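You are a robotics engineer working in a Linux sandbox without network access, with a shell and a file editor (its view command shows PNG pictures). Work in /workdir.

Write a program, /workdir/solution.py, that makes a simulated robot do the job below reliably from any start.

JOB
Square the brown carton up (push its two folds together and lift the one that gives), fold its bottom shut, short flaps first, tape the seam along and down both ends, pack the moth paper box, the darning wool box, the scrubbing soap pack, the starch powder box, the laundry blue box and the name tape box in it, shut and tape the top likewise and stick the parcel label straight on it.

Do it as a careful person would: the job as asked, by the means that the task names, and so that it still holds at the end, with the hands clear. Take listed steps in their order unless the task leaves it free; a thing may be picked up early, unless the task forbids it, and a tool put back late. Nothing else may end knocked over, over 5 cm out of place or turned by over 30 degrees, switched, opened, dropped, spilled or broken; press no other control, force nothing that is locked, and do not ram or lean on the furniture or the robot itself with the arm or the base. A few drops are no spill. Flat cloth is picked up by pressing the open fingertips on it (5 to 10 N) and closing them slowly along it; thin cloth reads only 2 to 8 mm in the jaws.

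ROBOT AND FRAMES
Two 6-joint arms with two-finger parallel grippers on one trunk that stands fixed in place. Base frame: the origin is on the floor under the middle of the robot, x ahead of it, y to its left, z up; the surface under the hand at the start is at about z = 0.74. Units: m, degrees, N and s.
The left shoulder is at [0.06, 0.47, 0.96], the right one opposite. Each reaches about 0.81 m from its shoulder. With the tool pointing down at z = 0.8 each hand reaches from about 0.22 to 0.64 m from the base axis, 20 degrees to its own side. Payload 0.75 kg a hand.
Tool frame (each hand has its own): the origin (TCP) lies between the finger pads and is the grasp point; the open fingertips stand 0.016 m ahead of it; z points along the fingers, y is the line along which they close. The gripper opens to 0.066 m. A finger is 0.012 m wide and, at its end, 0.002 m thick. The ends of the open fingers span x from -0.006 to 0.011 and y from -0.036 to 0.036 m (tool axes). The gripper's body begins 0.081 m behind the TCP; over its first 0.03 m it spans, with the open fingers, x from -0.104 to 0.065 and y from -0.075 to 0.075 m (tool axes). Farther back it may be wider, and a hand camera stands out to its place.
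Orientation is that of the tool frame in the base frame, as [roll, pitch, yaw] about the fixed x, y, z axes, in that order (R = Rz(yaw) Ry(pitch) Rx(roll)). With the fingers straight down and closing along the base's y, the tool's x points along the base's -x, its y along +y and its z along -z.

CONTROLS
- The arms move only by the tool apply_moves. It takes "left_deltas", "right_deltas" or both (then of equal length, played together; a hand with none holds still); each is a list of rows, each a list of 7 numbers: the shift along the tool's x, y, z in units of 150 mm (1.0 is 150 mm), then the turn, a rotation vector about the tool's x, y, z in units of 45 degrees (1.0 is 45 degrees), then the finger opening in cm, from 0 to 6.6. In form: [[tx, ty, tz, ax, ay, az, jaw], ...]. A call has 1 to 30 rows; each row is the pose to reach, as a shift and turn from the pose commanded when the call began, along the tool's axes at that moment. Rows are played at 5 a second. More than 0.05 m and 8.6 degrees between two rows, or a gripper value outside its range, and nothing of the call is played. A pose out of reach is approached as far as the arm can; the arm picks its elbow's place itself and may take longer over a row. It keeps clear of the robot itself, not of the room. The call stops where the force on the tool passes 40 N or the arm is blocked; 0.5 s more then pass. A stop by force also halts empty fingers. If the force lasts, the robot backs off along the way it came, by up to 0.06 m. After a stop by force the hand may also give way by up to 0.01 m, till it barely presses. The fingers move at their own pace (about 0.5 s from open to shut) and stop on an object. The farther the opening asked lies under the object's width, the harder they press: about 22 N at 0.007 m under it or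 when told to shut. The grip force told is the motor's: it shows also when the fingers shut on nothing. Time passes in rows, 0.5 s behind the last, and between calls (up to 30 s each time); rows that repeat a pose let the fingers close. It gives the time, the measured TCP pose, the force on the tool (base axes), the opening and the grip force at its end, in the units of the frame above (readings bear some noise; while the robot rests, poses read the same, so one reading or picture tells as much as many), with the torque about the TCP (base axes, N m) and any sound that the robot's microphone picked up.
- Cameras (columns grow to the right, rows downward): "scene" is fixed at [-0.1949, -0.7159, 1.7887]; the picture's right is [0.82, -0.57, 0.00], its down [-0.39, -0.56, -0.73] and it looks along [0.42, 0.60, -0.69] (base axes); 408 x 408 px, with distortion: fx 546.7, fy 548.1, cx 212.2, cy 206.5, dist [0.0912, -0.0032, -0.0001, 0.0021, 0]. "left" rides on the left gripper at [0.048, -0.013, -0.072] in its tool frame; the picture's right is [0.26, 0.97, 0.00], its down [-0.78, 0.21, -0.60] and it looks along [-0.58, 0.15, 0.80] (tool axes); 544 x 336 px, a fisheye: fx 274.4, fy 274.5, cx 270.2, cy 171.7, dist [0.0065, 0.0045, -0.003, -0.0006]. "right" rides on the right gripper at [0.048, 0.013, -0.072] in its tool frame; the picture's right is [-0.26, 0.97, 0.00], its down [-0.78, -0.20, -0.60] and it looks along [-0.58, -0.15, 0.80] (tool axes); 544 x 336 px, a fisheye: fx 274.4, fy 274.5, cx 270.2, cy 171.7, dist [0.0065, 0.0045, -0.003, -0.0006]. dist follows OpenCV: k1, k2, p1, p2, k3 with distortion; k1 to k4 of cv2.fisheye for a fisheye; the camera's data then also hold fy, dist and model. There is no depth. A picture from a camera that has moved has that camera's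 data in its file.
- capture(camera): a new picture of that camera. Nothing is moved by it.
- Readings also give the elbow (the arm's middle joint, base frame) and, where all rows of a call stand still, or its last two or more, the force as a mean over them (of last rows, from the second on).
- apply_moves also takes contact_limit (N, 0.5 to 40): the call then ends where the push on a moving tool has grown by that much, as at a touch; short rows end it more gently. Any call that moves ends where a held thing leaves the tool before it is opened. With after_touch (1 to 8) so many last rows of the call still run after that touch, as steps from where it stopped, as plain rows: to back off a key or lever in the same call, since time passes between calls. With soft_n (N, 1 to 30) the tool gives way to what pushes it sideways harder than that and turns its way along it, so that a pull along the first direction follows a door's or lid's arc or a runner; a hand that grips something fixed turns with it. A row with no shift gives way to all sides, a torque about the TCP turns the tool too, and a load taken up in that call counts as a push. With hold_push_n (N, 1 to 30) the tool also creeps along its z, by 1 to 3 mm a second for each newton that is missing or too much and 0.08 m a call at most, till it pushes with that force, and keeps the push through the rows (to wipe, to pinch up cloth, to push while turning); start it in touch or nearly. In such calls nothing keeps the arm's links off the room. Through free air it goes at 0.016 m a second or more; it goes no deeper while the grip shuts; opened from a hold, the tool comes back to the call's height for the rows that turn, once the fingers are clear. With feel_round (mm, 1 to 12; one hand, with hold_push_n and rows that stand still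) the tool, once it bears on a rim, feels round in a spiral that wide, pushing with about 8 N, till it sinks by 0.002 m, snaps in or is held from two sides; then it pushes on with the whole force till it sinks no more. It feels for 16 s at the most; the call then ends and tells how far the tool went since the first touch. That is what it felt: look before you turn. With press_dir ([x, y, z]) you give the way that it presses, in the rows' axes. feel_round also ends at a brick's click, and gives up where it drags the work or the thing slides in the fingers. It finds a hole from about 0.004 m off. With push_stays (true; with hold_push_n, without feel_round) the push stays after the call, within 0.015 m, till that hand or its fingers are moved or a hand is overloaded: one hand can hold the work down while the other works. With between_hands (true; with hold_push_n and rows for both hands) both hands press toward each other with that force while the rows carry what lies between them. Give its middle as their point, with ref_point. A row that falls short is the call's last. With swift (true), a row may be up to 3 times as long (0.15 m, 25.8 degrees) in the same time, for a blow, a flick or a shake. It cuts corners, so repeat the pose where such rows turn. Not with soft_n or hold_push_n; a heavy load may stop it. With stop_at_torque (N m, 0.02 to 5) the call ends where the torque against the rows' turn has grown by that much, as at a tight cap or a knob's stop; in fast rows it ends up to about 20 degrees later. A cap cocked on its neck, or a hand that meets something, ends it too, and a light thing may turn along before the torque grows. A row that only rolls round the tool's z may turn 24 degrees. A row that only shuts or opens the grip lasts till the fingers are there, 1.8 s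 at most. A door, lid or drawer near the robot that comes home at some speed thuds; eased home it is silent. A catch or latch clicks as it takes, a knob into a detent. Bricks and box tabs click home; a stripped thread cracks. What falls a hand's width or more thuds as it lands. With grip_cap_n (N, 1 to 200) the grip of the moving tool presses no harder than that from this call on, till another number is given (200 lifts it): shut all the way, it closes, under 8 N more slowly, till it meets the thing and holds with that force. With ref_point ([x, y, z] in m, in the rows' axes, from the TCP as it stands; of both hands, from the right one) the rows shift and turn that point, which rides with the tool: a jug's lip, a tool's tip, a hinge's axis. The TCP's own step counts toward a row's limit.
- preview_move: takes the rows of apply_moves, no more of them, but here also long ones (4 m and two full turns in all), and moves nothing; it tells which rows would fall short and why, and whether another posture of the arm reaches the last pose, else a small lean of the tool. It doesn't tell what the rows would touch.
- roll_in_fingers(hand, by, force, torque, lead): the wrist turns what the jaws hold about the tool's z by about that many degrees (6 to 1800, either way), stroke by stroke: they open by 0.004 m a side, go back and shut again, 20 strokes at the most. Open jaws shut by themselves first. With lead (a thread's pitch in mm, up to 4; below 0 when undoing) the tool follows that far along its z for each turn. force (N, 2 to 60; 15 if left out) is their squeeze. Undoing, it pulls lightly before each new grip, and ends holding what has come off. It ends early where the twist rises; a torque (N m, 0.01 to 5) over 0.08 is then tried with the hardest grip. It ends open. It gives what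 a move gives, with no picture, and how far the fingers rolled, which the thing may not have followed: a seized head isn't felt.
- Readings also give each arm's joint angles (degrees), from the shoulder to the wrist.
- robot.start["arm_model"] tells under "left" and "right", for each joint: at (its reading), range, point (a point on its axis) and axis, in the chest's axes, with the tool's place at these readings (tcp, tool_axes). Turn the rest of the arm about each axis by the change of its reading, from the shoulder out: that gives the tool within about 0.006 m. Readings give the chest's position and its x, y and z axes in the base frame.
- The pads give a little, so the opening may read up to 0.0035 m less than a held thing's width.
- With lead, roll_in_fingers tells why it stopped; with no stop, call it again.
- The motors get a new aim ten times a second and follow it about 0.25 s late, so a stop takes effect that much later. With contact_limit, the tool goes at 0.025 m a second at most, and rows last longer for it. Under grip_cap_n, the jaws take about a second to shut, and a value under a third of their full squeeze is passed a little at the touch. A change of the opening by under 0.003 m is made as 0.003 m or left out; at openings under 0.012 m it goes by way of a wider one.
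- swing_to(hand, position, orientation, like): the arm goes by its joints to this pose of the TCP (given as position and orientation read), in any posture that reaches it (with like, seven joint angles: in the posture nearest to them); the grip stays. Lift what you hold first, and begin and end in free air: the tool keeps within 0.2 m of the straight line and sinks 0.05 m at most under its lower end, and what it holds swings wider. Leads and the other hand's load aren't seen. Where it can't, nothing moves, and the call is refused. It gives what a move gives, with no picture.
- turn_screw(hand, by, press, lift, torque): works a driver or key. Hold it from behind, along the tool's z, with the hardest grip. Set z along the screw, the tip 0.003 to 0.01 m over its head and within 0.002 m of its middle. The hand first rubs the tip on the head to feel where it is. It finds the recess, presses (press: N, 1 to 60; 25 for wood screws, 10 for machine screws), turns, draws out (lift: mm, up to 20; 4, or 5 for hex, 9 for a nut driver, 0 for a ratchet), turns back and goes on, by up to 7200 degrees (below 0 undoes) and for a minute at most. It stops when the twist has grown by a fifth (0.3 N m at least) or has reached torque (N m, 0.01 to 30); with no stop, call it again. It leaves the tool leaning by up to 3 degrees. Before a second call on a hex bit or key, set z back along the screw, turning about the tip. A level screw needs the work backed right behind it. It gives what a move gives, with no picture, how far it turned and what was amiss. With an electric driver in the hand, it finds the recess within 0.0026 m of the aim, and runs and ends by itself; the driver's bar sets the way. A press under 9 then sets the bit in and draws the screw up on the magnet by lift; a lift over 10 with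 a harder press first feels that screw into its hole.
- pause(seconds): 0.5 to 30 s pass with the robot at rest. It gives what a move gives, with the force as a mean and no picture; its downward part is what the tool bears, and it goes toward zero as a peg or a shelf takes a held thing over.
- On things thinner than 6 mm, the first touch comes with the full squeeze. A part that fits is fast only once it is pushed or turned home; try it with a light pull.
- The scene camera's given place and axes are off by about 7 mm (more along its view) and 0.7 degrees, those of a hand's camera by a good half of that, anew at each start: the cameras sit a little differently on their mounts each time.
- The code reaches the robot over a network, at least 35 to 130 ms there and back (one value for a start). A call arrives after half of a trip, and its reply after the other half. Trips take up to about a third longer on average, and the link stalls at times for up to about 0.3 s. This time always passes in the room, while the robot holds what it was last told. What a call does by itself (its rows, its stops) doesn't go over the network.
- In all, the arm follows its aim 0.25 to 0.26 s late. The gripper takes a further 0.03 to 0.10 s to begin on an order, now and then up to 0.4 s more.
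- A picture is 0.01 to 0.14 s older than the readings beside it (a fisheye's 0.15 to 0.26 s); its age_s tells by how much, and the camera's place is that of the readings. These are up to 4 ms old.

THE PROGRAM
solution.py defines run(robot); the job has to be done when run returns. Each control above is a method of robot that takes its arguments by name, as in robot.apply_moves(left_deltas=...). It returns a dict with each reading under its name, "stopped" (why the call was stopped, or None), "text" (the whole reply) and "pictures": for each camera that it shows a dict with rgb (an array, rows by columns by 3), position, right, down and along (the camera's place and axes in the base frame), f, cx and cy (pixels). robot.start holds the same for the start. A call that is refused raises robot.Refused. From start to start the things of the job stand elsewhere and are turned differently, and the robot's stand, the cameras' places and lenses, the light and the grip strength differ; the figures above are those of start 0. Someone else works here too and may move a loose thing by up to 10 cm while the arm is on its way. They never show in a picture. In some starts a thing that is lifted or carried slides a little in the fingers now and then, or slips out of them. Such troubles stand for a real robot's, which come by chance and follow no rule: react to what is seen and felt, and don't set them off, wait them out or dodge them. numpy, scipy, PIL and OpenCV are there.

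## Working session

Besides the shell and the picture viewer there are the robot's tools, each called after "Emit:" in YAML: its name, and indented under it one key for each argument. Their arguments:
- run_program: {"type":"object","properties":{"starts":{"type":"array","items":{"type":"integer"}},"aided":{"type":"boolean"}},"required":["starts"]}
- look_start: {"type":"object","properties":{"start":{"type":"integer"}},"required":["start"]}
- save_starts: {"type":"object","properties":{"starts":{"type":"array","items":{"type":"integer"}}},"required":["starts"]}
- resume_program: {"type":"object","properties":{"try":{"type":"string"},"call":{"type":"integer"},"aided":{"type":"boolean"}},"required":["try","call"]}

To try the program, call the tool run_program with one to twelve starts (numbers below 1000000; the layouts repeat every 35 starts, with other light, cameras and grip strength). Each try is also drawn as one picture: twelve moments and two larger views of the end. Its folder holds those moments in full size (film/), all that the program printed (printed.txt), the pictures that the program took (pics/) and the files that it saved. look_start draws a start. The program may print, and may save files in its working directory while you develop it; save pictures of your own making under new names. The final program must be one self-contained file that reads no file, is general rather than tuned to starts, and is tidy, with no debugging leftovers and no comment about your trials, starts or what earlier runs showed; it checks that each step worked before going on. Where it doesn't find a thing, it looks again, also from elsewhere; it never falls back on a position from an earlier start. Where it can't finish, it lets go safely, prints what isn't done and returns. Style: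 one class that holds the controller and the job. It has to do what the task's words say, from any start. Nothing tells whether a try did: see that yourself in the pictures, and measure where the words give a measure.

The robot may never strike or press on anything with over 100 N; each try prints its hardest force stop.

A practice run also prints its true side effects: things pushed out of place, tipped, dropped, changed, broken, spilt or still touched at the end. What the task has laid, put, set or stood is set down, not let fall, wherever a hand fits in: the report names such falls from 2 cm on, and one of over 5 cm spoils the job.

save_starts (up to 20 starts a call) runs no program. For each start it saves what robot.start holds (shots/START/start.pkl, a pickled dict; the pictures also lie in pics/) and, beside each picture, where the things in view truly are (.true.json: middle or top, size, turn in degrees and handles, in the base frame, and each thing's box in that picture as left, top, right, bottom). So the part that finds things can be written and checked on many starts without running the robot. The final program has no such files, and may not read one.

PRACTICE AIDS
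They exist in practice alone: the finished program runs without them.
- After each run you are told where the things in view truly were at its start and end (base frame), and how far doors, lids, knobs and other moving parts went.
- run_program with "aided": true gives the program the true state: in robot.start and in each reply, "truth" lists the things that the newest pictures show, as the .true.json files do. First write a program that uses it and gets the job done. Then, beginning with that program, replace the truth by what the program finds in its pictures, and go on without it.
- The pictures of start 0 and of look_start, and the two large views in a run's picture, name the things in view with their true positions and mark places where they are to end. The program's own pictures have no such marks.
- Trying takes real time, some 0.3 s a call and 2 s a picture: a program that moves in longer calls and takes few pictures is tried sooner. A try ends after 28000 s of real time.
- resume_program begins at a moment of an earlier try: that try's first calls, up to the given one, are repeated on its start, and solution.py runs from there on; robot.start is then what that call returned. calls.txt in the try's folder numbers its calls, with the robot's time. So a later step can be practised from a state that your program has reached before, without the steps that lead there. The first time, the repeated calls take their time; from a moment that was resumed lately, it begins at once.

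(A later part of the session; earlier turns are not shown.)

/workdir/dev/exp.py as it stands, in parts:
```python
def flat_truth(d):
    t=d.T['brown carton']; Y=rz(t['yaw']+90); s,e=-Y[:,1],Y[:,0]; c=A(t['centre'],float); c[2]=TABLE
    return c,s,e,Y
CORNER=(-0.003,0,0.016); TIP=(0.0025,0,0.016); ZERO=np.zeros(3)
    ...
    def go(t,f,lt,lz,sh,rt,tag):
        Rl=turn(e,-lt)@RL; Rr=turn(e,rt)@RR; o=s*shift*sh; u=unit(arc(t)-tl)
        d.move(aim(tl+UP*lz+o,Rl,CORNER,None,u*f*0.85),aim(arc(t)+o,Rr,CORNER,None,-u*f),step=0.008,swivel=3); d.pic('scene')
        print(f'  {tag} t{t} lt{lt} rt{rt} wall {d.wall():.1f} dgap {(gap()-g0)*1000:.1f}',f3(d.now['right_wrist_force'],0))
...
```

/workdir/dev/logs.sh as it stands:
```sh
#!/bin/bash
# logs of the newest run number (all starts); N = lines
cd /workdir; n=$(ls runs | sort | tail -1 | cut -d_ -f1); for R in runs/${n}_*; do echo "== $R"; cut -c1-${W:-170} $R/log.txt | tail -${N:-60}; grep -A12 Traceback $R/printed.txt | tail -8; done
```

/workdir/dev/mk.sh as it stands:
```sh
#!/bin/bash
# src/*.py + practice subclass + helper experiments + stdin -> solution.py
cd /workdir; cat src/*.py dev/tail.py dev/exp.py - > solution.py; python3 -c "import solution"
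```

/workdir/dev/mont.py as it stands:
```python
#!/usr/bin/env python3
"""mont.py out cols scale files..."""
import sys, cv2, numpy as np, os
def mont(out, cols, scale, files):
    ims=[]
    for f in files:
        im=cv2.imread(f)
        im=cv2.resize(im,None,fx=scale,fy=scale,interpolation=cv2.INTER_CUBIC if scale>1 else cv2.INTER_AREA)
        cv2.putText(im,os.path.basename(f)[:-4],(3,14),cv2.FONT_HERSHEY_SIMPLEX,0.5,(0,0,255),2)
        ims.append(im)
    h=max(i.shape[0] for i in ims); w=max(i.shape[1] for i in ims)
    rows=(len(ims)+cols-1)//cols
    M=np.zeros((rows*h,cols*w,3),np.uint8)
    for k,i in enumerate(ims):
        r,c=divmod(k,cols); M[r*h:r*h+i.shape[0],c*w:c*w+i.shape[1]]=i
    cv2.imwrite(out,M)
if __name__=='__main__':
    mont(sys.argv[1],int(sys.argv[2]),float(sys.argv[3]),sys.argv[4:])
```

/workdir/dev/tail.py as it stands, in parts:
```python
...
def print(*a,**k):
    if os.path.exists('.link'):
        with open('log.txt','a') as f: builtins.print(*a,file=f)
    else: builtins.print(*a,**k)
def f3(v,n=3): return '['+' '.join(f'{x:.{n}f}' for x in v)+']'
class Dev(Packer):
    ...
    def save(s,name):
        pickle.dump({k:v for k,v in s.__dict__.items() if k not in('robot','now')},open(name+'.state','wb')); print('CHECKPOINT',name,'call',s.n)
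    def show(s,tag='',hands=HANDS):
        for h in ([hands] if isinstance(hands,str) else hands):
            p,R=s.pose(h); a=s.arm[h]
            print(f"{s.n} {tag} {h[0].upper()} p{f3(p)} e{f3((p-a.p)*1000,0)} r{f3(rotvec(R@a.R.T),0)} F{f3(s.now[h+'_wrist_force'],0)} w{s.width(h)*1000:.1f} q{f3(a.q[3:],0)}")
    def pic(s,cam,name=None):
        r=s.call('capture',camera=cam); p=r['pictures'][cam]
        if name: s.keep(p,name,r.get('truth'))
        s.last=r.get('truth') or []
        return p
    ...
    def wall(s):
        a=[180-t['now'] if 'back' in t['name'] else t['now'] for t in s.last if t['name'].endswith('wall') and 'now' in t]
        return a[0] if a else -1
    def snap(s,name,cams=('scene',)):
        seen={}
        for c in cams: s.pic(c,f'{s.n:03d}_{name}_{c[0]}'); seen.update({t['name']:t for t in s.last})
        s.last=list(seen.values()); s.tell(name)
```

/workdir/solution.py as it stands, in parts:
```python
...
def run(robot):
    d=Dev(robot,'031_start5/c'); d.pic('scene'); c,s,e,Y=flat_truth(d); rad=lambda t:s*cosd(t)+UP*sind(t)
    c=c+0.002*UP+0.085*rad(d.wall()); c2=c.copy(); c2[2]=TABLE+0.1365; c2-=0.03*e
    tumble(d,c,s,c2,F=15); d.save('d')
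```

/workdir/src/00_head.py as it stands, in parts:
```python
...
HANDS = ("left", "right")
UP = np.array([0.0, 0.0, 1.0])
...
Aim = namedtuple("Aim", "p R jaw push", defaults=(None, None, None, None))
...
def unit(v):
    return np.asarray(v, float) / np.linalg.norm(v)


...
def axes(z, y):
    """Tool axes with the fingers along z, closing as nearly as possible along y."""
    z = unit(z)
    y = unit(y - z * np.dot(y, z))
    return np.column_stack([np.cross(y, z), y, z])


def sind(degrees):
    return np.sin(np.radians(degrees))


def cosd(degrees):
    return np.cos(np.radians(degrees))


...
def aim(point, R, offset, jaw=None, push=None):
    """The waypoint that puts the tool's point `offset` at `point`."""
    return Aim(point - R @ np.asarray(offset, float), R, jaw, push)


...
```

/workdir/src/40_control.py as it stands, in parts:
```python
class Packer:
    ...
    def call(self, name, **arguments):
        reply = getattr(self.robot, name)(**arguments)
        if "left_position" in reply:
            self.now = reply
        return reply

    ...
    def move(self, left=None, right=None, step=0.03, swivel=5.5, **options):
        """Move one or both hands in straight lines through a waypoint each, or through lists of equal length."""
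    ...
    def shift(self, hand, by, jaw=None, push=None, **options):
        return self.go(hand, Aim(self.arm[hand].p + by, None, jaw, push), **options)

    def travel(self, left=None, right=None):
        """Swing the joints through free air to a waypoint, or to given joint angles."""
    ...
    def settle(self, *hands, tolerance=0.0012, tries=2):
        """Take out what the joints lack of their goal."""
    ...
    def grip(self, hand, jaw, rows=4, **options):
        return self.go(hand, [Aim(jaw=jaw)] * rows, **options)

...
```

View /workdir/tmp/m.png

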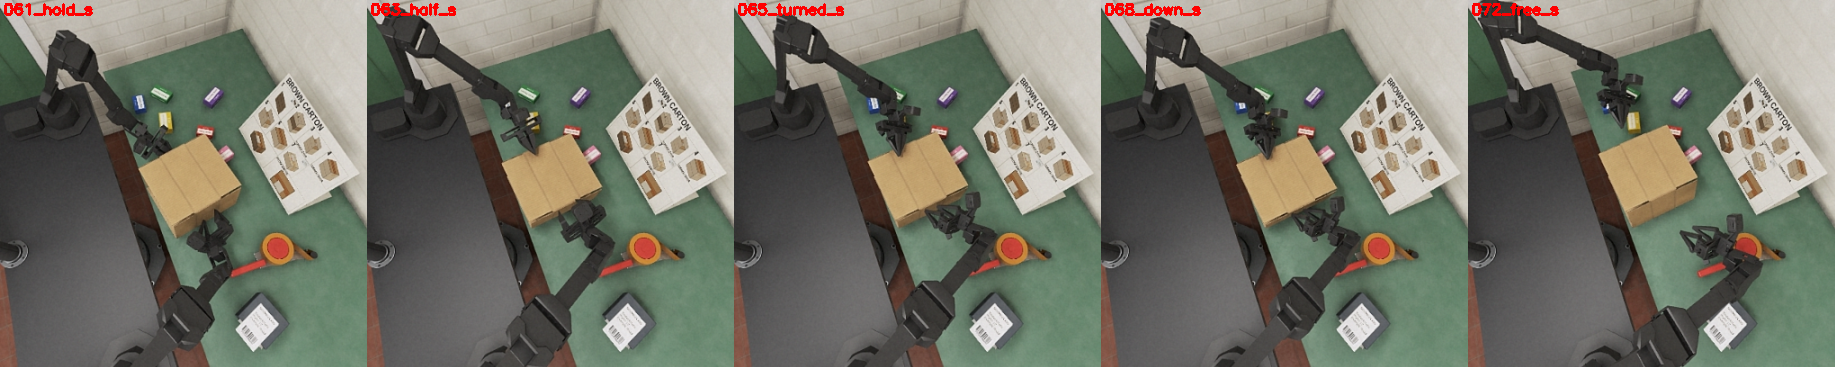

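```bash
cd /workdir; cat >> dev/exp.py <<'E'
def wallz(d): return [(t['name'][13:15],t['centre']) for t in d.last if t['name'].endswith('wall')]
E
dev/mk.sh <<'E'
def run(robot):
    d=Dev(robot,'031_start5/c'); d.pic('scene'); c,s,e,Y=flat_truth(d); rad=lambda t:s*cosd(t)+UP*sind(t)
    c=c+0.002*UP+0.085*rad(d.wall()); far=e; half=0.1235; tilt=30; jaws=(0,6.6)
    def pose(h,a,centre,gap,f,y=0):
        w=s*(1 if h=='left' else -1); o=far*sind(a)+UP*cosd(a); z=cosd(tilt)*w-sind(tilt)*o; x=-(cosd(tilt)*o+sind(tilt)*w)
        R=np.column_stack([x,np.cross(z,x),z])
        return aim(centre-w*(half+gap),R,CORNER,jaws[HANDS.index(h)],w*f)
    both=lambda *a:[pose(h,*a) for h in HANDS]
    d.travel(*both(-45,c+0.13*UP,0.05,0)); d.move(*both(-45,c,0.025,0)); d.settle(*HANDS)
    d.move(*both(-45,c,0,0),step=0.008); d.move(*both(-45,c,0,15)); d.snap('hold',['left','right','scene']); d.save('hold')
    for z in (0.01,0.02,0.04,0.07):
        d.move(*both(-45,c+z*UP,0,15),step=0.005); d.show('z'); d.pic('scene'); print(wallz(d),d.wall())
    d.snap('up',['left','right','scene'])
    for a in (-35,-25,-10):
        d.move(*both(a,c+z*UP,0,15),swivel=3); d.show('a'); d.pic('scene'); print(wallz(d),d.wall())
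    d.snap('rot',['left','right','scene'])
E
```

```text
(no output)
```

Emit:
resume_program:
  try: "031_start5"
  call: 54
  aided: true

```text
start 5: the program ran to its end; ended at 125 s after 31 calls; force stops 0; side effects: post carton right is still touched; post carton left is still touched; picture: runs/033_start5/film.png
truly, at the start (base frame, m): brown carton middle [0.403, 0.074, 0.742], turned -79.0 degrees; moth paper box middle [0.477, 0.498, 0.752], turned 127.0 degrees; brown carton inside top [0.359, 0.066, 0.828], turned -79.0 degrees; darning wool box middle [0.687, 0.393, 0.755], turned 31.0 degrees; scrubbing soap pack middle [0.443, 0.347, 0.757], turned 75.0 degrees; starch powder box middle [0.604, 0.106, 0.759], turned -163.0 degrees; laundry blue box middle [0.366, 0.48, 0.755], turned -98.0 degrees; name tape box middle [0.585, 0.244, 0.753], turned 147.0 degrees; parcel label middle [0.446, -0.499, 0.815], turned -71.0 degrees; brown carton front bottom flap middle [0.311, 0.057, 0.742], turned to 0.0 degrees (shut 90.0, open 0.0); brown carton left bottom flap middle [0.308, 0.092, 0.749], turned to 0.0 degrees (shut 90.0, open 0.0); brown carton back bottom flap middle [0.342, -0.11, 0.752], turned to 0.0 degrees (shut 90.0, open 0.0); brown carton left wall middle [0.396, 0.109, 0.749], turned to 2.0 degrees (shut 90.0, open 0.0); brown carton back wall middle [0.434, -0.093, 0.752], turned to 178.0 degrees (shut 90.0, open 0.0); brown carton left top flap middle [0.485, 0.125, 0.749], turned to 0.0 degrees (shut 90.0, open 0.0); brown carton front top flap middle [0.495, 0.092, 0.742], turned to 0.0 degrees (shut 90.0, open 0.0)
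truly, at the end (base frame, m): brown carton middle [0.422, 0.015, 0.746], turned -83.0 degrees; moth paper box middle [0.477, 0.498, 0.752], turned 127.0 degrees; darning wool box middle [0.687, 0.393, 0.755], turned 31.0 degrees; scrubbing soap pack middle [0.443, 0.347, 0.757], turned 75.0 degrees; starch powder box middle [0.604, 0.106, 0.759], turned -163.0 degrees; laundry blue box middle [0.366, 0.48, 0.755], turned -98.0 degrees; name tape box middle [0.585, 0.244, 0.753], turned 147.0 degrees; parcel label middle [0.446, -0.499, 0.815], turned -71.0 degrees; brown carton left wall middle [0.414, 0.132, 0.832], turned to 86.7 degrees (shut 90.0, open 0.0); brown carton right wall middle [0.445, -0.109, 0.832], turned to 86.7 degrees (shut 90.0, open 0.0); brown carton left bottom flap middle [0.325, 0.121, 0.839], turned to -0.0 degrees (shut 90.0, open 0.0); brown carton right bottom flap middle [0.357, -0.121, 0.839], turned to 0.0 degrees (shut 90.0, open 0.0); brown carton right top flap middle [0.534, -0.098, 0.825], turned to 0.1 degrees (shut 90.0, open 0.0); brown carton left top flap middle [0.503, 0.144, 0.825], turned to -0.0 degrees (shut 90.0, open 0.0); brown carton back wall middle [0.437, 0.008, 0.919], turned to 93.3 degrees (shut 90.0, open 0.0); brown carton back bottom flap middle [0.344, -0.004, 0.926], turned to 0.0 degrees (shut 90.0, open 0.0)
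truly, parts that move: brown carton front bottom flap turns from 90 (shut) to 0 (open) degrees: 0 at the start, 0 to 0.5 on the way, 0.5 at the end; brown carton left bottom flap turns from 90 (shut) to 0 (open) degrees: 0 at the start, 0 to 0 on the way, -0 at the end; brown carton back bottom flap turns from 90 (shut) to 0 (open) degrees: 0 at the start, 0 to 0 on the way, 0 at the end; brown carton left wall turns from 90 (shut) to 0 (open) degrees: 2 at the start, 2 to 93.9 on the way, 86.7 at the end; brown carton back wall turns from 90 (shut) to 0 (open) degrees: 178 at the start, 86.1 to 178 on the way, 93.3 at the end; brown carton left top flap turns from 90 (shut) to 0 (open) degrees: 0 at the start, 0 to 0 on the way, -0 at the end; brown carton front top flap turns from 90 (shut) to 0 (open) degrees: 0 at the start, 0 to 0 on the way, 0 at the end; brown carton back top flap turns from 90 (shut) to 0 (open) degrees: 0 at the start, 0 to 0 on the way, 0 at the end
```

```bash
cd /workdir; dev/logs.sh; dev/mont.py tmp/m.png 3 0.8 runs/033_start5/[0-9]*.png
```

```text
== runs/033_start5
   T hold C[0.422 0.003 0.742] yaw-81.0 tilt0 babo=0 bato=0 bawa=87 lebo=-0 leto=-0 lewa=93 ribo=0 rito=0 riwa=93
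CHECKPOINT hold call 65
66 z L p[0.388 0.132 0.841] e[-7 -6 -0] r[0 0 -1] F[-1 8 -3] w0.0 q[-26 -52 -41]
66 z R p[0.435 -0.127 0.839] e[-8 9 -2] r[-0 0 2] F[4 -8 -2] w66.1 q[-69 -54 -19]
[('ri', [0.441, -0.113, 0.829]), ('le', [0.399, 0.127, 0.829]), ('ba', [0.419, 0.011, 0.915])] 92.5
68 z L p[0.388 0.132 0.850] e[-7 -6 -0] r[0 0 -1] F[-0 9 -3] w0.0 q[-26 -50 -40]
68 z R p[0.434 -0.127 0.850] e[-9 8 -1] r[-0 0 2] F[4 -9 -2] w66.1 q[-70 -54 -17]
[('ri', [0.441, -0.113, 0.829]), ('le', [0.398, 0.126, 0.829]), ('ba', [0.419, 0.01, 0.915])] 92.4
70 z L p[0.387 0.132 0.870] e[-9 -6 -1] r[0 0 -1] F[-1 8 -3] w0.0 q[-28 -47 -37]
70 z R p[0.434 -0.128 0.869] e[-9 8 -2] r[-0 0 2] F[4 -9 -2] w66.1 q[-72 -53 -14]
[('ri', [0.441, -0.114, 0.829]), ('le', [0.397, 0.126, 0.829]), ('ba', [0.419, 0.009, 0.915])] 92.1
72 z L p[0.385 0.131 0.902] e[-10 -7 1] r[0 0 -2] F[-1 7 -3] w0.0 q[-31 -42 -33]
72 z R p[0.434 -0.127 0.900] e[-10 9 -1] r[-0 0 2] F[4 -7 -1] w66.1 q[-75 -52 -8]
[('ri', [0.44, -0.113, 0.829]), ('le', [0.399, 0.127, 0.829]), ('ba', [0.42, 0.006, 0.915])] 89.4
   T up C[0.420 0.010 0.742] yaw-81.0 tilt0 babo=0 bawa=91 lebo=-0 leto=-0 lewa=89 ribo=0 rito=0 riwa=89
77 a L p[0.390 0.130 0.905] e[-6 -8 4] r[-0 -0 -1] F[-2 10 -2] w0.0 q[-43 -38 -15]
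77 a R p[0.437 -0.127 0.907] e[-7 9 6] r[0 -1 2] F[-1 -12 3] w66.1 q[-85 -51 9]
[('ri', [0.442, -0.111, 0.83]), ('le', [0.406, 0.13, 0.83]), ('ba', [0.428, 0.005, 0.917])] 86.6
79 a L p[0.392 0.132 0.905] e[-5 -6 3] r[-0 -0 -1] F[-2 10 -1] w0.0 q[-57 -36 5]
79 a R p[0.442 -0.127 0.912] e[-3 8 10] r[1 -2 1] F[-2 -12 8] w66.1 q[-94 -53 25]
[('ri', [0.445, -0.111, 0.832]), ('le', [0.411, 0.131, 0.832]), ('ba', [0.434, 0.005, 0.918])] 86.2
81 a L p[0.396 0.137 0.903] e[-2 -1 1] r[-0 0 -0] F[-4 14 2] w0.0 q[-75 -39 34]
81 a R p[0.444 -0.126 0.921] e[-2 9 19] r[1 -2 2] F[-4 -16 15] w65.8 q[-104 -59 48]
[('le', [0.414, 0.132, 0.832]), ('ri', [0.445, -0.109, 0.832]), ('ba', [0.437, 0.008, 0.919])] 86.7
   T rot C[0.422 0.015 0.746] yaw-83.0 tilt5 babo=0 bawa=93 lebo=-0 leto=-0 lewa=87 ribo=0 rito=0 riwa=87
```

View /workdir/tmp/m.png

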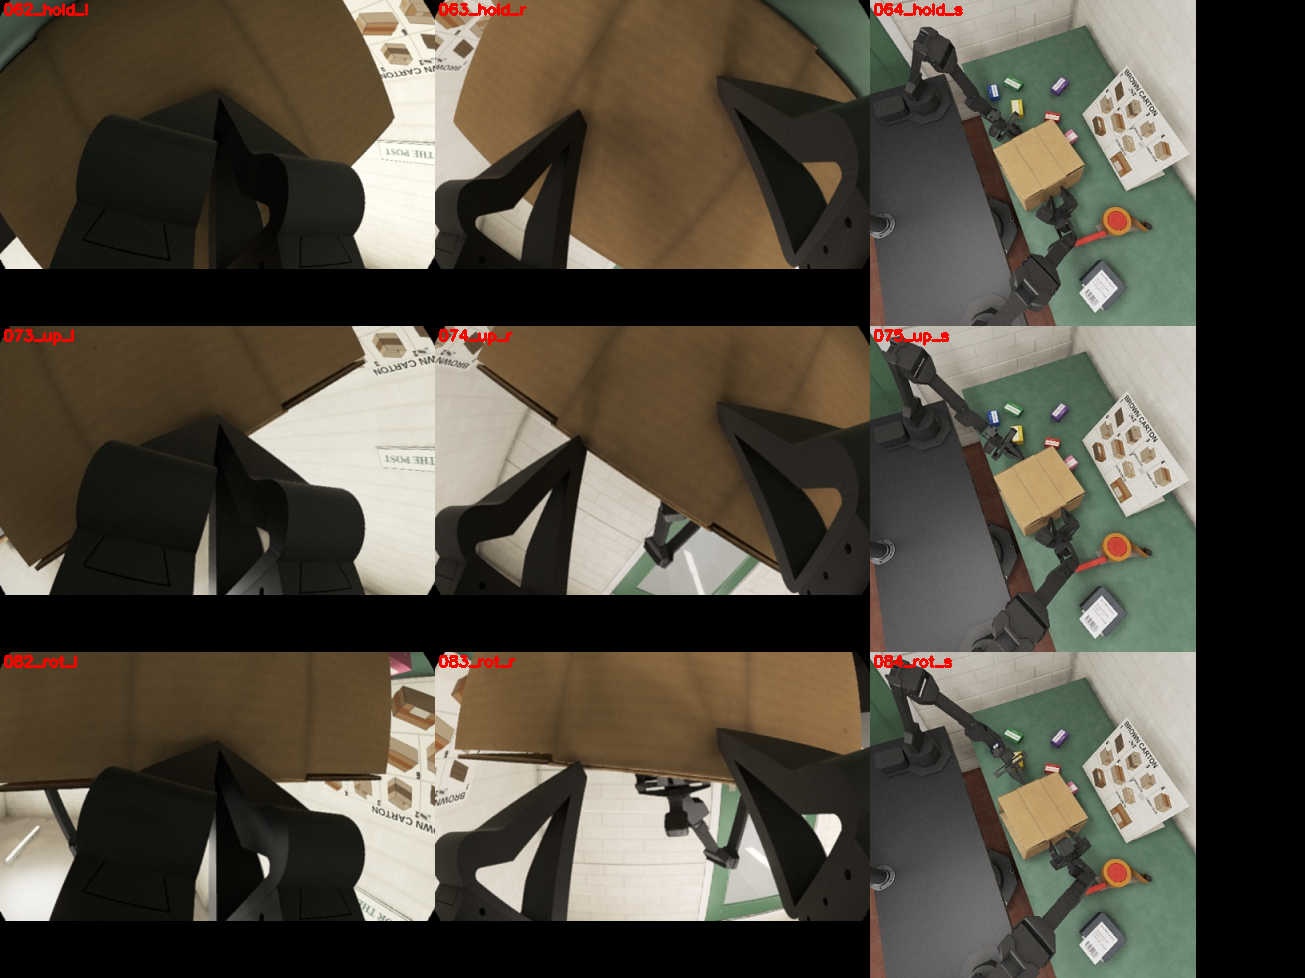

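```bash
cd /workdir; dev/mk.sh <<'E'
def run(robot):
    d=Dev(robot,'033_start5/hold'); c,s,e,Y=flat_truth(d)
    def fz(tag): print(tag,[f3(d.now[h+'_wrist_force'],1) for h in HANDS])
    p0={h:d.arm[h].p.copy() for h in HANDS}
    for F in (22,30):
        d.move(Aim(push=s*F),Aim(push=-s*F)); fz('F')
        for dz in (0.012,0.012,-0.008):
            d.move(Aim(d.arm['left'].p+dz*UP),Aim(d.arm['right'].p+dz*UP),step=0.004); fz(f'{F} {dz}'); d.pic('scene'); print(wallz(d),d.wall())
    d.show('e')
    d.move(Aim(p0['left']+0.015*UP),Aim(p0['right']+0.015*UP),step=0.004)
    d.move(Aim(push=ZERO),Aim(push=ZERO)); d.move(Aim(p0['left']-0.02*s),Aim(p0['right']+0.02*s))
    for dz in (0.012,0.012,-0.008):
        d.move(Aim(d.arm['left'].p+dz*UP),Aim(d.arm['right'].p+dz*UP),step=0.004); fz(f'free {dz}')
E
```

```text
(no output)
```

Emit:
resume_program:
  try: "033_start5"
  call: 65
  aided: true

```text
start 5: the program ran to its end; ended at 130 s after 20 calls; force stops 0; side effects: none; picture: runs/034_start5/film.png
truly, at the start (base frame, m): brown carton middle [0.403, 0.074, 0.742], turned -79.0 degrees; moth paper box middle [0.477, 0.498, 0.752], turned 127.0 degrees; brown carton inside top [0.359, 0.066, 0.828], turned -79.0 degrees; darning wool box middle [0.687, 0.393, 0.755], turned 31.0 degrees; scrubbing soap pack middle [0.443, 0.347, 0.757], turned 75.0 degrees; starch powder box middle [0.604, 0.106, 0.759], turned -163.0 degrees; laundry blue box middle [0.366, 0.48, 0.755], turned -98.0 degrees; name tape box middle [0.585, 0.244, 0.753], turned 147.0 degrees; parcel label middle [0.446, -0.499, 0.815], turned -71.0 degrees; brown carton front bottom flap middle [0.311, 0.057, 0.742], turned to 0.0 degrees (shut 90.0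, open 0.0); brown carton left bottom flap middle [0.308, 0.092, 0.749], turned to 0.0 degrees (shut 90.0, open 0.0); brown carton back bottom flap middle [0.342, -0.11, 0.752], turned to 0.0 degrees (shut 90.0, open 0.0); brown carton left wall middle [0.396, 0.109, 0.749], turned to 2.0 degrees (shut 90.0, open 0.0); brown carton back wall middle [0.434, -0.093, 0.752], turned to 178.0 degrees (shut 90.0, open 0.0); brown carton left top flap middle [0.485, 0.125, 0.749], turned to 0.0 degrees (shut 90.0, open 0.0); brown carton front top flap middle [0.495, 0.092, 0.742], turned to 0.0 degrees (shut 90.0, open 0.0)
truly, at the end (base frame, m): brown carton middle [0.42, 0.004, 0.742], turned -80.0 degrees; moth paper box middle [0.477, 0.498, 0.752], turned 127.0 degrees; darning wool box middle [0.687, 0.393, 0.755], turned 31.0 degrees; scrubbing soap pack middle [0.443, 0.347, 0.757], turned 75.0 degrees; starch powder box middle [0.604, 0.106, 0.759], turned -163.0 degrees; laundry blue box middle [0.366, 0.48, 0.755], turned -98.0 degrees; name tape box middle [0.585, 0.244, 0.753], turned 147.0 degrees; parcel label middle [0.446, -0.499, 0.815], turned -71.0 degrees; brown carton right wall middle [0.441, -0.114, 0.829], turned to 91.2 degrees (shut 90.0, open 0.0); brown carton left wall middle [0.398, 0.126, 0.829], turned to 91.2 degrees (shut 90.0, open 0.0); brown carton left top flap middle [0.486, 0.142, 0.829], turned to -0.0 degrees (shut 90.0, open 0.0); brown carton right top flap middle [0.53, -0.098, 0.829], turned to 0.0 degrees (shut 90.0, open 0.0); brown carton right bottom flap middle [0.353, -0.13, 0.829], turned to 0.0 degrees (shut 90.0, open 0.0); brown carton left bottom flap middle [0.309, 0.11, 0.829], turned to -0.0 degrees (shut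 90.0, open 0.0); brown carton back wall middle [0.419, 0.008, 0.915], turned to 88.8 degrees (shut 90.0, open 0.0); brown carton back top flap middle [0.511, 0.025, 0.915], turned to 0.0 degrees (shut 90.0, open 0.0)
truly, parts that move: brown carton front bottom flap turns from 90 (shut) to 0 (open) degrees: 0 at the start, 0 to 0.5 on the way, 0.5 at the end; brown carton left bottom flap turns from 90 (shut) to 0 (open) degrees: 0 at the start, 0 to 0 on the way, -0 at the end; brown carton back bottom flap turns from 90 (shut) to 0 (open) degrees: 0 at the start, 0 to 0 on the way, 0 at the end; brown carton left wall turns from 90 (shut) to 0 (open) degrees: 2 at the start, 2 to 93.9 on the way, 91.2 at the end; brown carton back wall turns from 90 (shut) to 0 (open) degrees: 178 at the start, 86.1 to 178 on the way, 88.8 at the end; brown carton left top flap turns from 90 (shut) to 0 (open) degrees: 0 at the start, 0 to 0 on the way, -0 at the end; brown carton front top flap turns from 90 (shut) to 0 (open) degrees: 0 at the start, 0 to 0 on the way, 0 at the end; brown carton back top flap turns from 90 (shut) to 0 (open) degrees: 0 at the start, 0 to 0 on the way, 0 at the end
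```

```bash
cd /workdir; dev/logs.sh
```

```text
== runs/034_start5
F ['[-3.7 16.4 0.1]', '[1.6 -15.2 1.0]']
22 0.012 ['[-0.6 15.5 -3.8]', '[5.1 -16.0 -2.8]']
[('ri', [0.441, -0.113, 0.829]), ('le', [0.398, 0.126, 0.829]), ('ba', [0.419, 0.01, 0.916])] 92.3
22 0.012 ['[-2.1 15.4 -4.0]', '[5.1 -14.4 -0.5]']
[('ri', [0.441, -0.114, 0.829]), ('le', [0.398, 0.126, 0.83]), ('ba', [0.419, 0.009, 0.916])] 92.3
22 -0.008 ['[-4.4 16.4 1.4]', '[0.1 -17.0 2.0]']
[('ri', [0.441, -0.114, 0.829]), ('le', [0.398, 0.126, 0.829]), ('ba', [0.419, 0.009, 0.915])] 91.7
F ['[-5.2 23.2 0.5]', '[3.4 -23.0 0.8]']
  >> 74 stopped in row 1 (right hand): the arm was blocked (hand on something outside); the commanded pose is now the measured one
30 0.012 ['[0.2 1.1 -0.5]', '[0.3 -1.7 -0.4]']
[('ri', [0.441, -0.114, 0.829]), ('le', [0.398, 0.126, 0.829]), ('ba', [0.419, 0.008, 0.915])] 91.2
30 0.012 ['[1.5 -1.5 -2.5]', '[2.7 1.5 -2.9]']
[('ri', [0.441, -0.114, 0.829]), ('le', [0.398, 0.126, 0.829]), ('ba', [0.419, 0.008, 0.915])] 91.2
30 -0.008 ['[-1.5 1.3 1.3]', '[-2.3 -0.8 1.1]']
[('ri', [0.441, -0.114, 0.829]), ('le', [0.398, 0.126, 0.829]), ('ba', [0.419, 0.008, 0.915])] 91.2
79 e L p[0.384 0.132 0.847] e[-2 1 -3] r[0 1 0] F[-2 1 1] w0.0 q[-26 -50 -40]
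79 e R p[0.435 -0.129 0.848] e[-2 -1 -3] r[-0 0 0] F[-2 -1 1] w66.1 q[-70 -54 -17]
free 0.012 ['[1.0 -1.3 -2.2]', '[2.1 0.5 -2.7]']
free 0.012 ['[0.4 -1.2 -2.7]', '[1.7 0.8 -2.6]']
free -0.008 ['[-1.5 0.6 2.4]', '[-3.2 0.2 1.1]']
```

```bash
cd /workdir; dev/mk.sh <<'E'
def run(robot):
    d=Dev(robot,'030_start22/c'); d.pic('scene'); c,s,e,Y=flat_truth(d); rad=lambda t:s*cosd(t)+UP*sind(t)
    c=c+0.002*UP+0.085*rad(d.wall()); far=e; half=0.1235
    def pose(h,a,centre,gap,f,y=0):
        w=s*(1 if h=='left' else -1); o=far*sind(a)+UP*cosd(a); z=cosd(tilt)*w-sind(tilt)*o; x=-(cosd(tilt)*o+sind(tilt)*w)
        R=np.column_stack([x,np.cross(z,x),z])
        return aim(centre-w*(half+gap),R,CORNER,jaws[HANDS.index(h)],w*f)
    both=lambda *a:[pose(h,*a) for h in HANDS]; first=True
    for tilt,jaws,a in ((30,(0,6.6),-45),(30,(0,0),0),(30,(6.6,6.6),0),(12,(6.6,6.6),0),(50,(3,3),0)):
        if first: d.travel(*both(a,c+0.13*UP,0.05,0)); first=False
        d.move(*both(a,c,0.025,0)); d.move(*both(a,c,0,0),step=0.008); d.move(*both(a,c,0,16))
        d.move(*both(a,c+0.03*UP,0,16),step=0.015); d.pic('scene'); print(tilt,jaws,a,wallz(d),[f3(d.now[h+'_wrist_force'],1) for h in HANDS])
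        d.call('pause',seconds=2); d.pic('scene'); print('    ',wallz(d),d.wall())
        d.move(*both(a,c+0.003*UP,0,16),step=0.01); d.move(*both(a,c+0.003*UP,0.025,0))
E
```

```text
(no output)
```

Emit:
resume_program:
  try: "030_start22"
  call: 40
  aided: true

```text
start 22: the program ran to its end; ended at 117 s after 47 calls; force stops 0; side effects: none; picture: runs/035_start22/film.png
truly, at the start (base frame, m): brown carton middle [0.393, 0.11, 0.742], turned -84.0 degrees; moth paper box middle [0.629, 0.399, 0.752], turned -114.0 degrees; brown carton inside top [0.349, 0.106, 0.828], turned -84.0 degrees; darning wool box middle [0.343, 0.349, 0.755], turned 153.0 degrees; scrubbing soap pack middle [0.455, 0.317, 0.757], turned 58.0 degrees; starch powder box middle [0.459, 0.475, 0.759], turned -84.0 degrees; laundry blue box middle [0.596, 0.5, 0.755], turned -176.0 degrees; name tape box middle [0.641, 0.158, 0.753], turned -128.0 degrees; parcel label middle [0.501, -0.456, 0.815], turned -89.0 degrees; brown carton back bottom flap middle [0.318, -0.068, 0.752], turned to 0.0 degrees (shut 90.0, open 0.0); brown carton front bottom flap middle [0.3, 0.101, 0.742], turned to 0.0 degrees (shut 90.0, open 0.0); brown carton left bottom flap middle [0.3, 0.136, 0.749], turned to 0.0 degrees (shut 90.0, open 0.0); brown carton back wall middle [0.411, -0.059, 0.752], turned to 178.0 degrees (shut 90.0, open 0.0); brown carton left wall middle [0.39, 0.145, 0.749], turned to 2.0 degrees (shut 90.0, open 0.0); brown carton back top flap middle [0.504, -0.049, 0.752], turned to 0.0 degrees (shut 90.0, open 0.0); brown carton front top flap middle [0.487, 0.12, 0.742], turned to 0.0 degrees (shut 90.0, open 0.0)
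truly, at the end (base frame, m): brown carton middle [0.36, 0.059, 0.742], turned -84.0 degrees; moth paper box middle [0.629, 0.399, 0.752], turned -114.0 degrees; darning wool box middle [0.343, 0.349, 0.755], turned 153.0 degrees; scrubbing soap pack middle [0.455, 0.317, 0.757], turned 58.0 degrees; starch powder box middle [0.459, 0.475, 0.759], turned -84.0 degrees; laundry blue box middle [0.596, 0.5, 0.755], turned -176.0 degrees; name tape box middle [0.641, 0.158, 0.753], turned -128.0 degrees; parcel label middle [0.501, -0.456, 0.815], turned -89.0 degrees; brown carton left wall middle [0.35, 0.152, 0.824], turned to 70.2 degrees (shut 90.0, open 0.0); brown carton right top flap middle [0.465, -0.08, 0.823], turned to 1.3 degrees (shut 90.0, open 0.0); brown carton left top flap middle [0.439, 0.16, 0.824], turned to 1.5 degrees (shut 90.0, open 0.0); brown carton right wall middle [0.376, -0.091, 0.823], turned to 70.2 degrees (shut 90.0, open 0.0); brown carton left bottom flap middle [0.26, 0.142, 0.824], turned to -0.0 degrees (shut 90.0, open 0.0); brown carton right bottom flap middle [0.286, -0.1, 0.823], turned to 0.7 degrees (shut 90.0, open 0.0); brown carton back top flap middle [0.459, 0.012, 0.905], turned to -0.0 degrees (shut 90.0, open 0.0); brown carton back wall middle [0.366, 0.002, 0.905], turned to 109.8 degrees (shut 90.0, open 0.0)
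truly, parts that move: brown carton back bottom flap turns from 90 (shut) to 0 (open) degrees: 0 at the start, 0 to 0.2 on the way, 0.2 at the end; brown carton front bottom flap turns from 90 (shut) to 0 (open) degrees: 0 at the start, 0 to 1.1 on the way, 1 at the end; brown carton left bottom flap turns from 90 (shut) to 0 (open) degrees: 0 at the start, 0 to 0 on the way, -0 at the end; brown carton back wall turns from 90 (shut) to 0 (open) degrees: 178 at the start, 45 to 178 on the way, 109.8 at the end; brown carton left wall turns from 90 (shut) to 0 (open) degrees: 2 at the start, 2 to 135 on the way, 70.2 at the end; brown carton back top flap turns from 90 (shut) to 0 (open) degrees: 0 at the start, 0 to 0.1 on the way, -0 at the end; brown carton front top flap turns from 90 (shut) to 0 (open) degrees: 0 at the start, 0 to 1.3 on the way, 0.9 at the end; brown carton left top flap turns from 90 (shut) to 0 (open) degrees: 0 at the start, 0 to 1.6 on the way, 1.5 at the end
```

```bash
cd /workdir; dev/logs.sh
```

```text
== runs/035_start22
30 (0, 6.6) -45 [('le', [0.394, 0.144, 0.825]), ('ri', [0.437, -0.069, 0.932])] ['[1.1 0.8 -1.8]', '[2.6 0.8 -3.3]']
     [('le', [0.393, 0.145, 0.825]), ('ri', [0.436, -0.069, 0.931]), ('ba', [0.42, 0.012, 0.96])] 45.0
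30 (0, 0) 0 [('le', [0.386, 0.151, 0.822]), ('ba', [0.406, 0.0, 0.936])] ['[2.4 0.8 -2.5]', '[2.3 0.0 -2.7]']
     [('le', [0.386, 0.152, 0.821]), ('ba', [0.401, 0.0, 0.934])] 46.0
30 (6.6, 6.6) 0 [('le', [0.372, 0.149, 0.823]), ('ba', [0.381, -0.01, 0.932])] ['[2.1 0.3 -2.8]', '[2.6 1.6 -2.9]']
     [('le', [0.372, 0.15, 0.821]), ('ba', [0.383, -0.008, 0.93])] 42.6
12 (6.6, 6.6) 0 [('le', [0.354, 0.141, 0.826]), ('ba', [0.349, -0.024, 0.929])] ['[1.4 0.5 -2.5]', '[3.0 0.2 -3.2]']
     [('le', [0.354, 0.142, 0.826]), ('ba', [0.349, -0.024, 0.929])] 39.1
50 (3, 3) 0 [('le', [0.363, 0.156, 0.825]), ('ba', [0.374, 0.008, 0.918])] ['[-0.7 12.3 2.0]', '[1.4 -13.4 -1.0]']
     [('le', [0.363, 0.156, 0.824]), ('ba', [0.373, 0.008, 0.919])] 64.7
```

```bash
cd /workdir
dev/mk.sh <<'E'
def run(robot):
    d=Dev(robot,'031_start5/c'); d.pic('scene'); c,s,e,Y=flat_truth(d); rad=lambda t:s*cosd(t)+UP*sind(t)
    c=c+0.012*UP+0.085*rad(d.wall()); far=e; half=0.1235
    def pose(h,a,centre,gap,f,y=0):
        w=s*(1 if h=='left' else -1); o=far*sind(a)+UP*cosd(a); z=cosd(tilt)*w-sind(tilt)*o; x=-(cosd(tilt)*o+sind(tilt)*w)
        R=np.column_stack([x,np.cross(z,x),z])
        return aim(centre-w*(half+gap),R,CORNER,jaws[HANDS.index(h)],w*f)
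    both=lambda *a:[pose(h,*a) for h in HANDS]; first=True
    for tilt,jaws,a in ((0,(6.6,6.6),90),(-15,(6.6,6.6),90),(15,(6.6,6.6),90),(0,(1.5,1.5),90)):
        if first: d.travel(*both(a,c+0.13*UP,0.05,0)); first=False
        d.move(*both(a,c,0.025,0)); d.move(*both(a,c,0,0),step=0.008); d.move(*both(a,c,0,13))
        d.move(*both(a,c+0.02*UP,0,13),step=0.02); d.pic('scene'); print(tilt,jaws,a,wallz(d),[f3(d.now[h+'_wrist_force'],1) for h in HANDS])
        d.call('pause',seconds=2); d.pic('scene'); print('    ',wallz(d),d.wall())
        d.move(*both(a,c+0.003*UP,0,13),step=0.01); d.move(*both(a,c+0.003*UP,0.025,0))
    d.move(*both(a,c+0.15*UP,0.08,0)); d.snap('pre'); c,s,e,Y=flat_truth(d)
    P=c+0.17*rad(d.wall())+0.005*UP-0.11*e; z=unit(e-0.8*s); R=axes(z,UP)
    if R[:,0]@s>0: R=axes(z,-UP)
    d.travel(right=aim(P-0.06*z,R,TIP,4)); d.settle('right'); d.go('right',aim(P,R,TIP)); d.grip('right',0); d.show('pinch','right')
    d.shift('right',0.06*UP); d.snap('l1'); print(wallz(d)); d.shift('right',0.1*UP); d.snap('l2'); print(wallz(d)); d.show('up','right'); d.call('pause',seconds=5); d.snap('l3'); print(wallz(d))
E
```

```text
(no output)
```

Emit:
resume_program:
  try: "031_start5"
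  call: 54
  aided: true

```text
start 5: the program crashed; ended at 99 s after 2 calls; force stops 0; side effects: none; picture: runs/036_start5/film.png
truly, at the start (base frame, m): brown carton middle [0.403, 0.074, 0.742], turned -79.0 degrees; moth paper box middle [0.477, 0.498, 0.752], turned 127.0 degrees; brown carton inside top [0.359, 0.066, 0.828], turned -79.0 degrees; darning wool box middle [0.687, 0.393, 0.755], turned 31.0 degrees; scrubbing soap pack middle [0.443, 0.347, 0.757], turned 75.0 degrees; starch powder box middle [0.604, 0.106, 0.759], turned -163.0 degrees; laundry blue box middle [0.366, 0.48, 0.755], turned -98.0 degrees; name tape box middle [0.585, 0.244, 0.753], turned 147.0 degrees; parcel label middle [0.446, -0.499, 0.815], turned -71.0 degrees; brown carton front bottom flap middle [0.311, 0.057, 0.742], turned to 0.0 degrees (shut 90.0, open 0.0); brown carton left bottom flap middle [0.308, 0.092, 0.749], turned to 0.0 degrees (shut 90.0, open 0.0); brown carton back bottom flap middle [0.342, -0.11, 0.752], turned to 0.0 degrees (shut 90.0, open 0.0); brown carton left wall middle [0.396, 0.109, 0.749], turned to 2.0 degrees (shut 90.0, open 0.0); brown carton back wall middle [0.434, -0.093, 0.752], turned to 178.0 degrees (shut 90.0, open 0.0); brown carton left top flap middle [0.485, 0.125, 0.749], turned to 0.0 degrees (shut 90.0, open 0.0); brown carton front top flap middle [0.495, 0.092, 0.742], turned to 0.0 degrees (shut 90.0, open 0.0)
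truly, at the end (base frame, m): moth paper box middle [0.477, 0.498, 0.752], turned 127.0 degrees; darning wool box middle [0.687, 0.393, 0.755], turned 31.0 degrees; scrubbing soap pack middle [0.443, 0.347, 0.757], turned 75.0 degrees; starch powder box middle [0.604, 0.106, 0.759], turned -163.0 degrees; laundry blue box middle [0.366, 0.48, 0.755], turned -98.0 degrees; name tape box middle [0.585, 0.244, 0.753], turned 147.0 degrees; parcel label middle [0.446, -0.499, 0.815], turned -71.0 degrees; brown carton back wall middle [0.422, 0.007, 0.915], turned to 86.1 degrees (shut 90.0, open 0.0); brown carton back bottom flap middle [0.33, -0.009, 0.915], turned to 0.0 degrees (shut 90.0, open 0.0); brown carton back top flap middle [0.515, 0.024, 0.915], turned to 0.0 degrees (shut 90.0, open 0.0); brown carton left wall middle [0.402, 0.121, 0.828], turned to 93.9 degrees (shut 90.0, open 0.0); brown carton left bottom flap middle [0.313, 0.106, 0.828], turned to -0.0 degrees (shut 90.0, open 0.0); brown carton left top flap middle [0.49, 0.137, 0.828], turned to -0.0 degrees (shut 90.0, open 0.0); brown carton right wall middle [0.445, -0.118, 0.829], turned to 93.9 degrees (shut 90.0, open 0.0); brown carton right bottom flap middle [0.356, -0.134, 0.828], turned to 0.0 degrees (shut 90.0, open 0.0); brown carton right top flap middle [0.533, -0.103, 0.828], turned to 0.0 degrees (shut 90.0, open 0.0)
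truly, parts that move: brown carton front bottom flap turns from 90 (shut) to 0 (open) degrees: 0 at the start, 0 to 0 on the way, 0 at the end; brown carton left bottom flap turns from 90 (shut) to 0 (open) degrees: 0 at the start, 0 to 0 on the way, -0 at the end; brown carton back bottom flap turns from 90 (shut) to 0 (open) degrees: 0 at the start, 0 to 0 on the way, 0 at the end; brown carton left wall turns from 90 (shut) to 0 (open) degrees: 2 at the start, 2 to 93.9 on the way, 93.9 at the end; brown carton back wall turns from 90 (shut) to 0 (open) degrees: 178 at the start, 86.1 to 178 on the way, 86.1 at the end; brown carton left top flap turns from 90 (shut) to 0 (open) degrees: 0 at the start, 0 to 0 on the way, -0 at the end; brown carton front top flap turns from 90 (shut) to 0 (open) degrees: 0 at the start, 0 to 0 on the way, 0 at the end; brown carton back top flap turns from 90 (shut) to 0 (open) degrees: 0 at the start, 0 to 0 on the way, 0 at the end
Traceback (most recent call last):
  File "solution.py", line 434, in run
    if first: d.travel(*both(a,c+0.13*UP,0.05,0)); first=False
              ~~~~~~~~^^^^^^^^^^^^^^^^^^^^^^^^^^^
  File "solution.py", line 278, in travel
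    return self.play({hand: [(self.arm[hand].q + t * (q - self.arm[hand].q), jaw, np.zeros(3))
           ~~~~~~~~~^^^^^^^^^^^^^^^^^^^^^^^^^^^^^^^^^^^^^^^^^^^^^^^^^^^^^^^^^^^^^^^^^^^^^^^^^^
  File "solution.py", line 333, in play
    q0={h:nearest(h,s.arm[h].q,*s.pose(h)) for h in tracks}; st=Packer.play(s,tracks,**kw)
                                                                ~~~~~~~~~~~^^^^^^^^^^^^^^^
  File "solution.py", line 225, in play
    stopped = self.call("apply_moves", **rows, **options)["stopped"]
              ~~~~~~~~~^^^^^^^^^^^^^^^^^^^^^^^^^^^^^^^^^^
  File "solution.py", line 321, in call
    r=Packer.call(s,name,**kw); s.n+=1; s.note(r)
  File "solution.py", line 175, in call
    reply = getattr(self.robot, name)(**arguments)
Refused: row 1 steps farther than a row can; nothing moved
```

```bash
cd /workdir; dev/logs.sh;  dev/mont.py tmp/m.png 4 0.9 runs/036_start5/[0-9]*.png
```

```text
== runs/036_start5
  File "solution.py", line 434, in run
    if first: d.travel(*both(a,c+0.13*UP,0.05,0)); first=False
              ~~~~~~~~^^^^^^^^^^^^^^^^^^^^^^^^^^^
  File "solution.py", line 278, in travel
    return self.play({hand: [(self.arm[hand].q + t * (q - self.arm[hand].q), jaw, np.zeros(3))
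           ~~~~~~~~~^^^^^^^^^^^^^^^^^^^^^^^^^^^^^^^^^^^^^^^^^^^^^^^^^^^^^^^^^^^^^^^^^^^^^^^^^^
                             for t in np.arange(1, count + 1) / count] for hand, (q, jaw) in goals.items()})
                             ^^^^^^^^^^^^^^^^^^^^^^^^^^^^^^^^^^^^^^^^^^^^^^^^^^^^^^^^^^^^^^^^^^^^^^^^^^^^^^^cut: runs/036_start5/log.txt: No such file or directory
[ WARN:0@0.010] global loadsave.cpp:275 findDecoder imread_('runs/036_start5/[0-9]*.png'): can't open/read file: check file path/integrity
Traceback (most recent call last):
  File "/workdir/dev/mont.py", line 18, in <module>
    mont(sys.argv[1],int(sys.argv[2]),float(sys.argv[3]),sys.argv[4:])
    ~~~~^^^^^^^^^^^^^^^^^^^^^^^^^^^^^^^^^^^^^^^^^^^^^^^^^^^^^^^^^^^^^^
  File "/workdir/dev/mont.py", line 8, in mont
    im=cv2.resize(im,None,fx=scale,fy=scale,interpolation=cv2.INTER_CUBIC if scale>1 else cv2.INTER_AREA)
cv2.error: OpenCV(4.12.0) /io/opencv/modules/imgproc/src/resize.cpp:4208: error: (-215:Assertion failed) !ssize.empty() in function 'resize'
```

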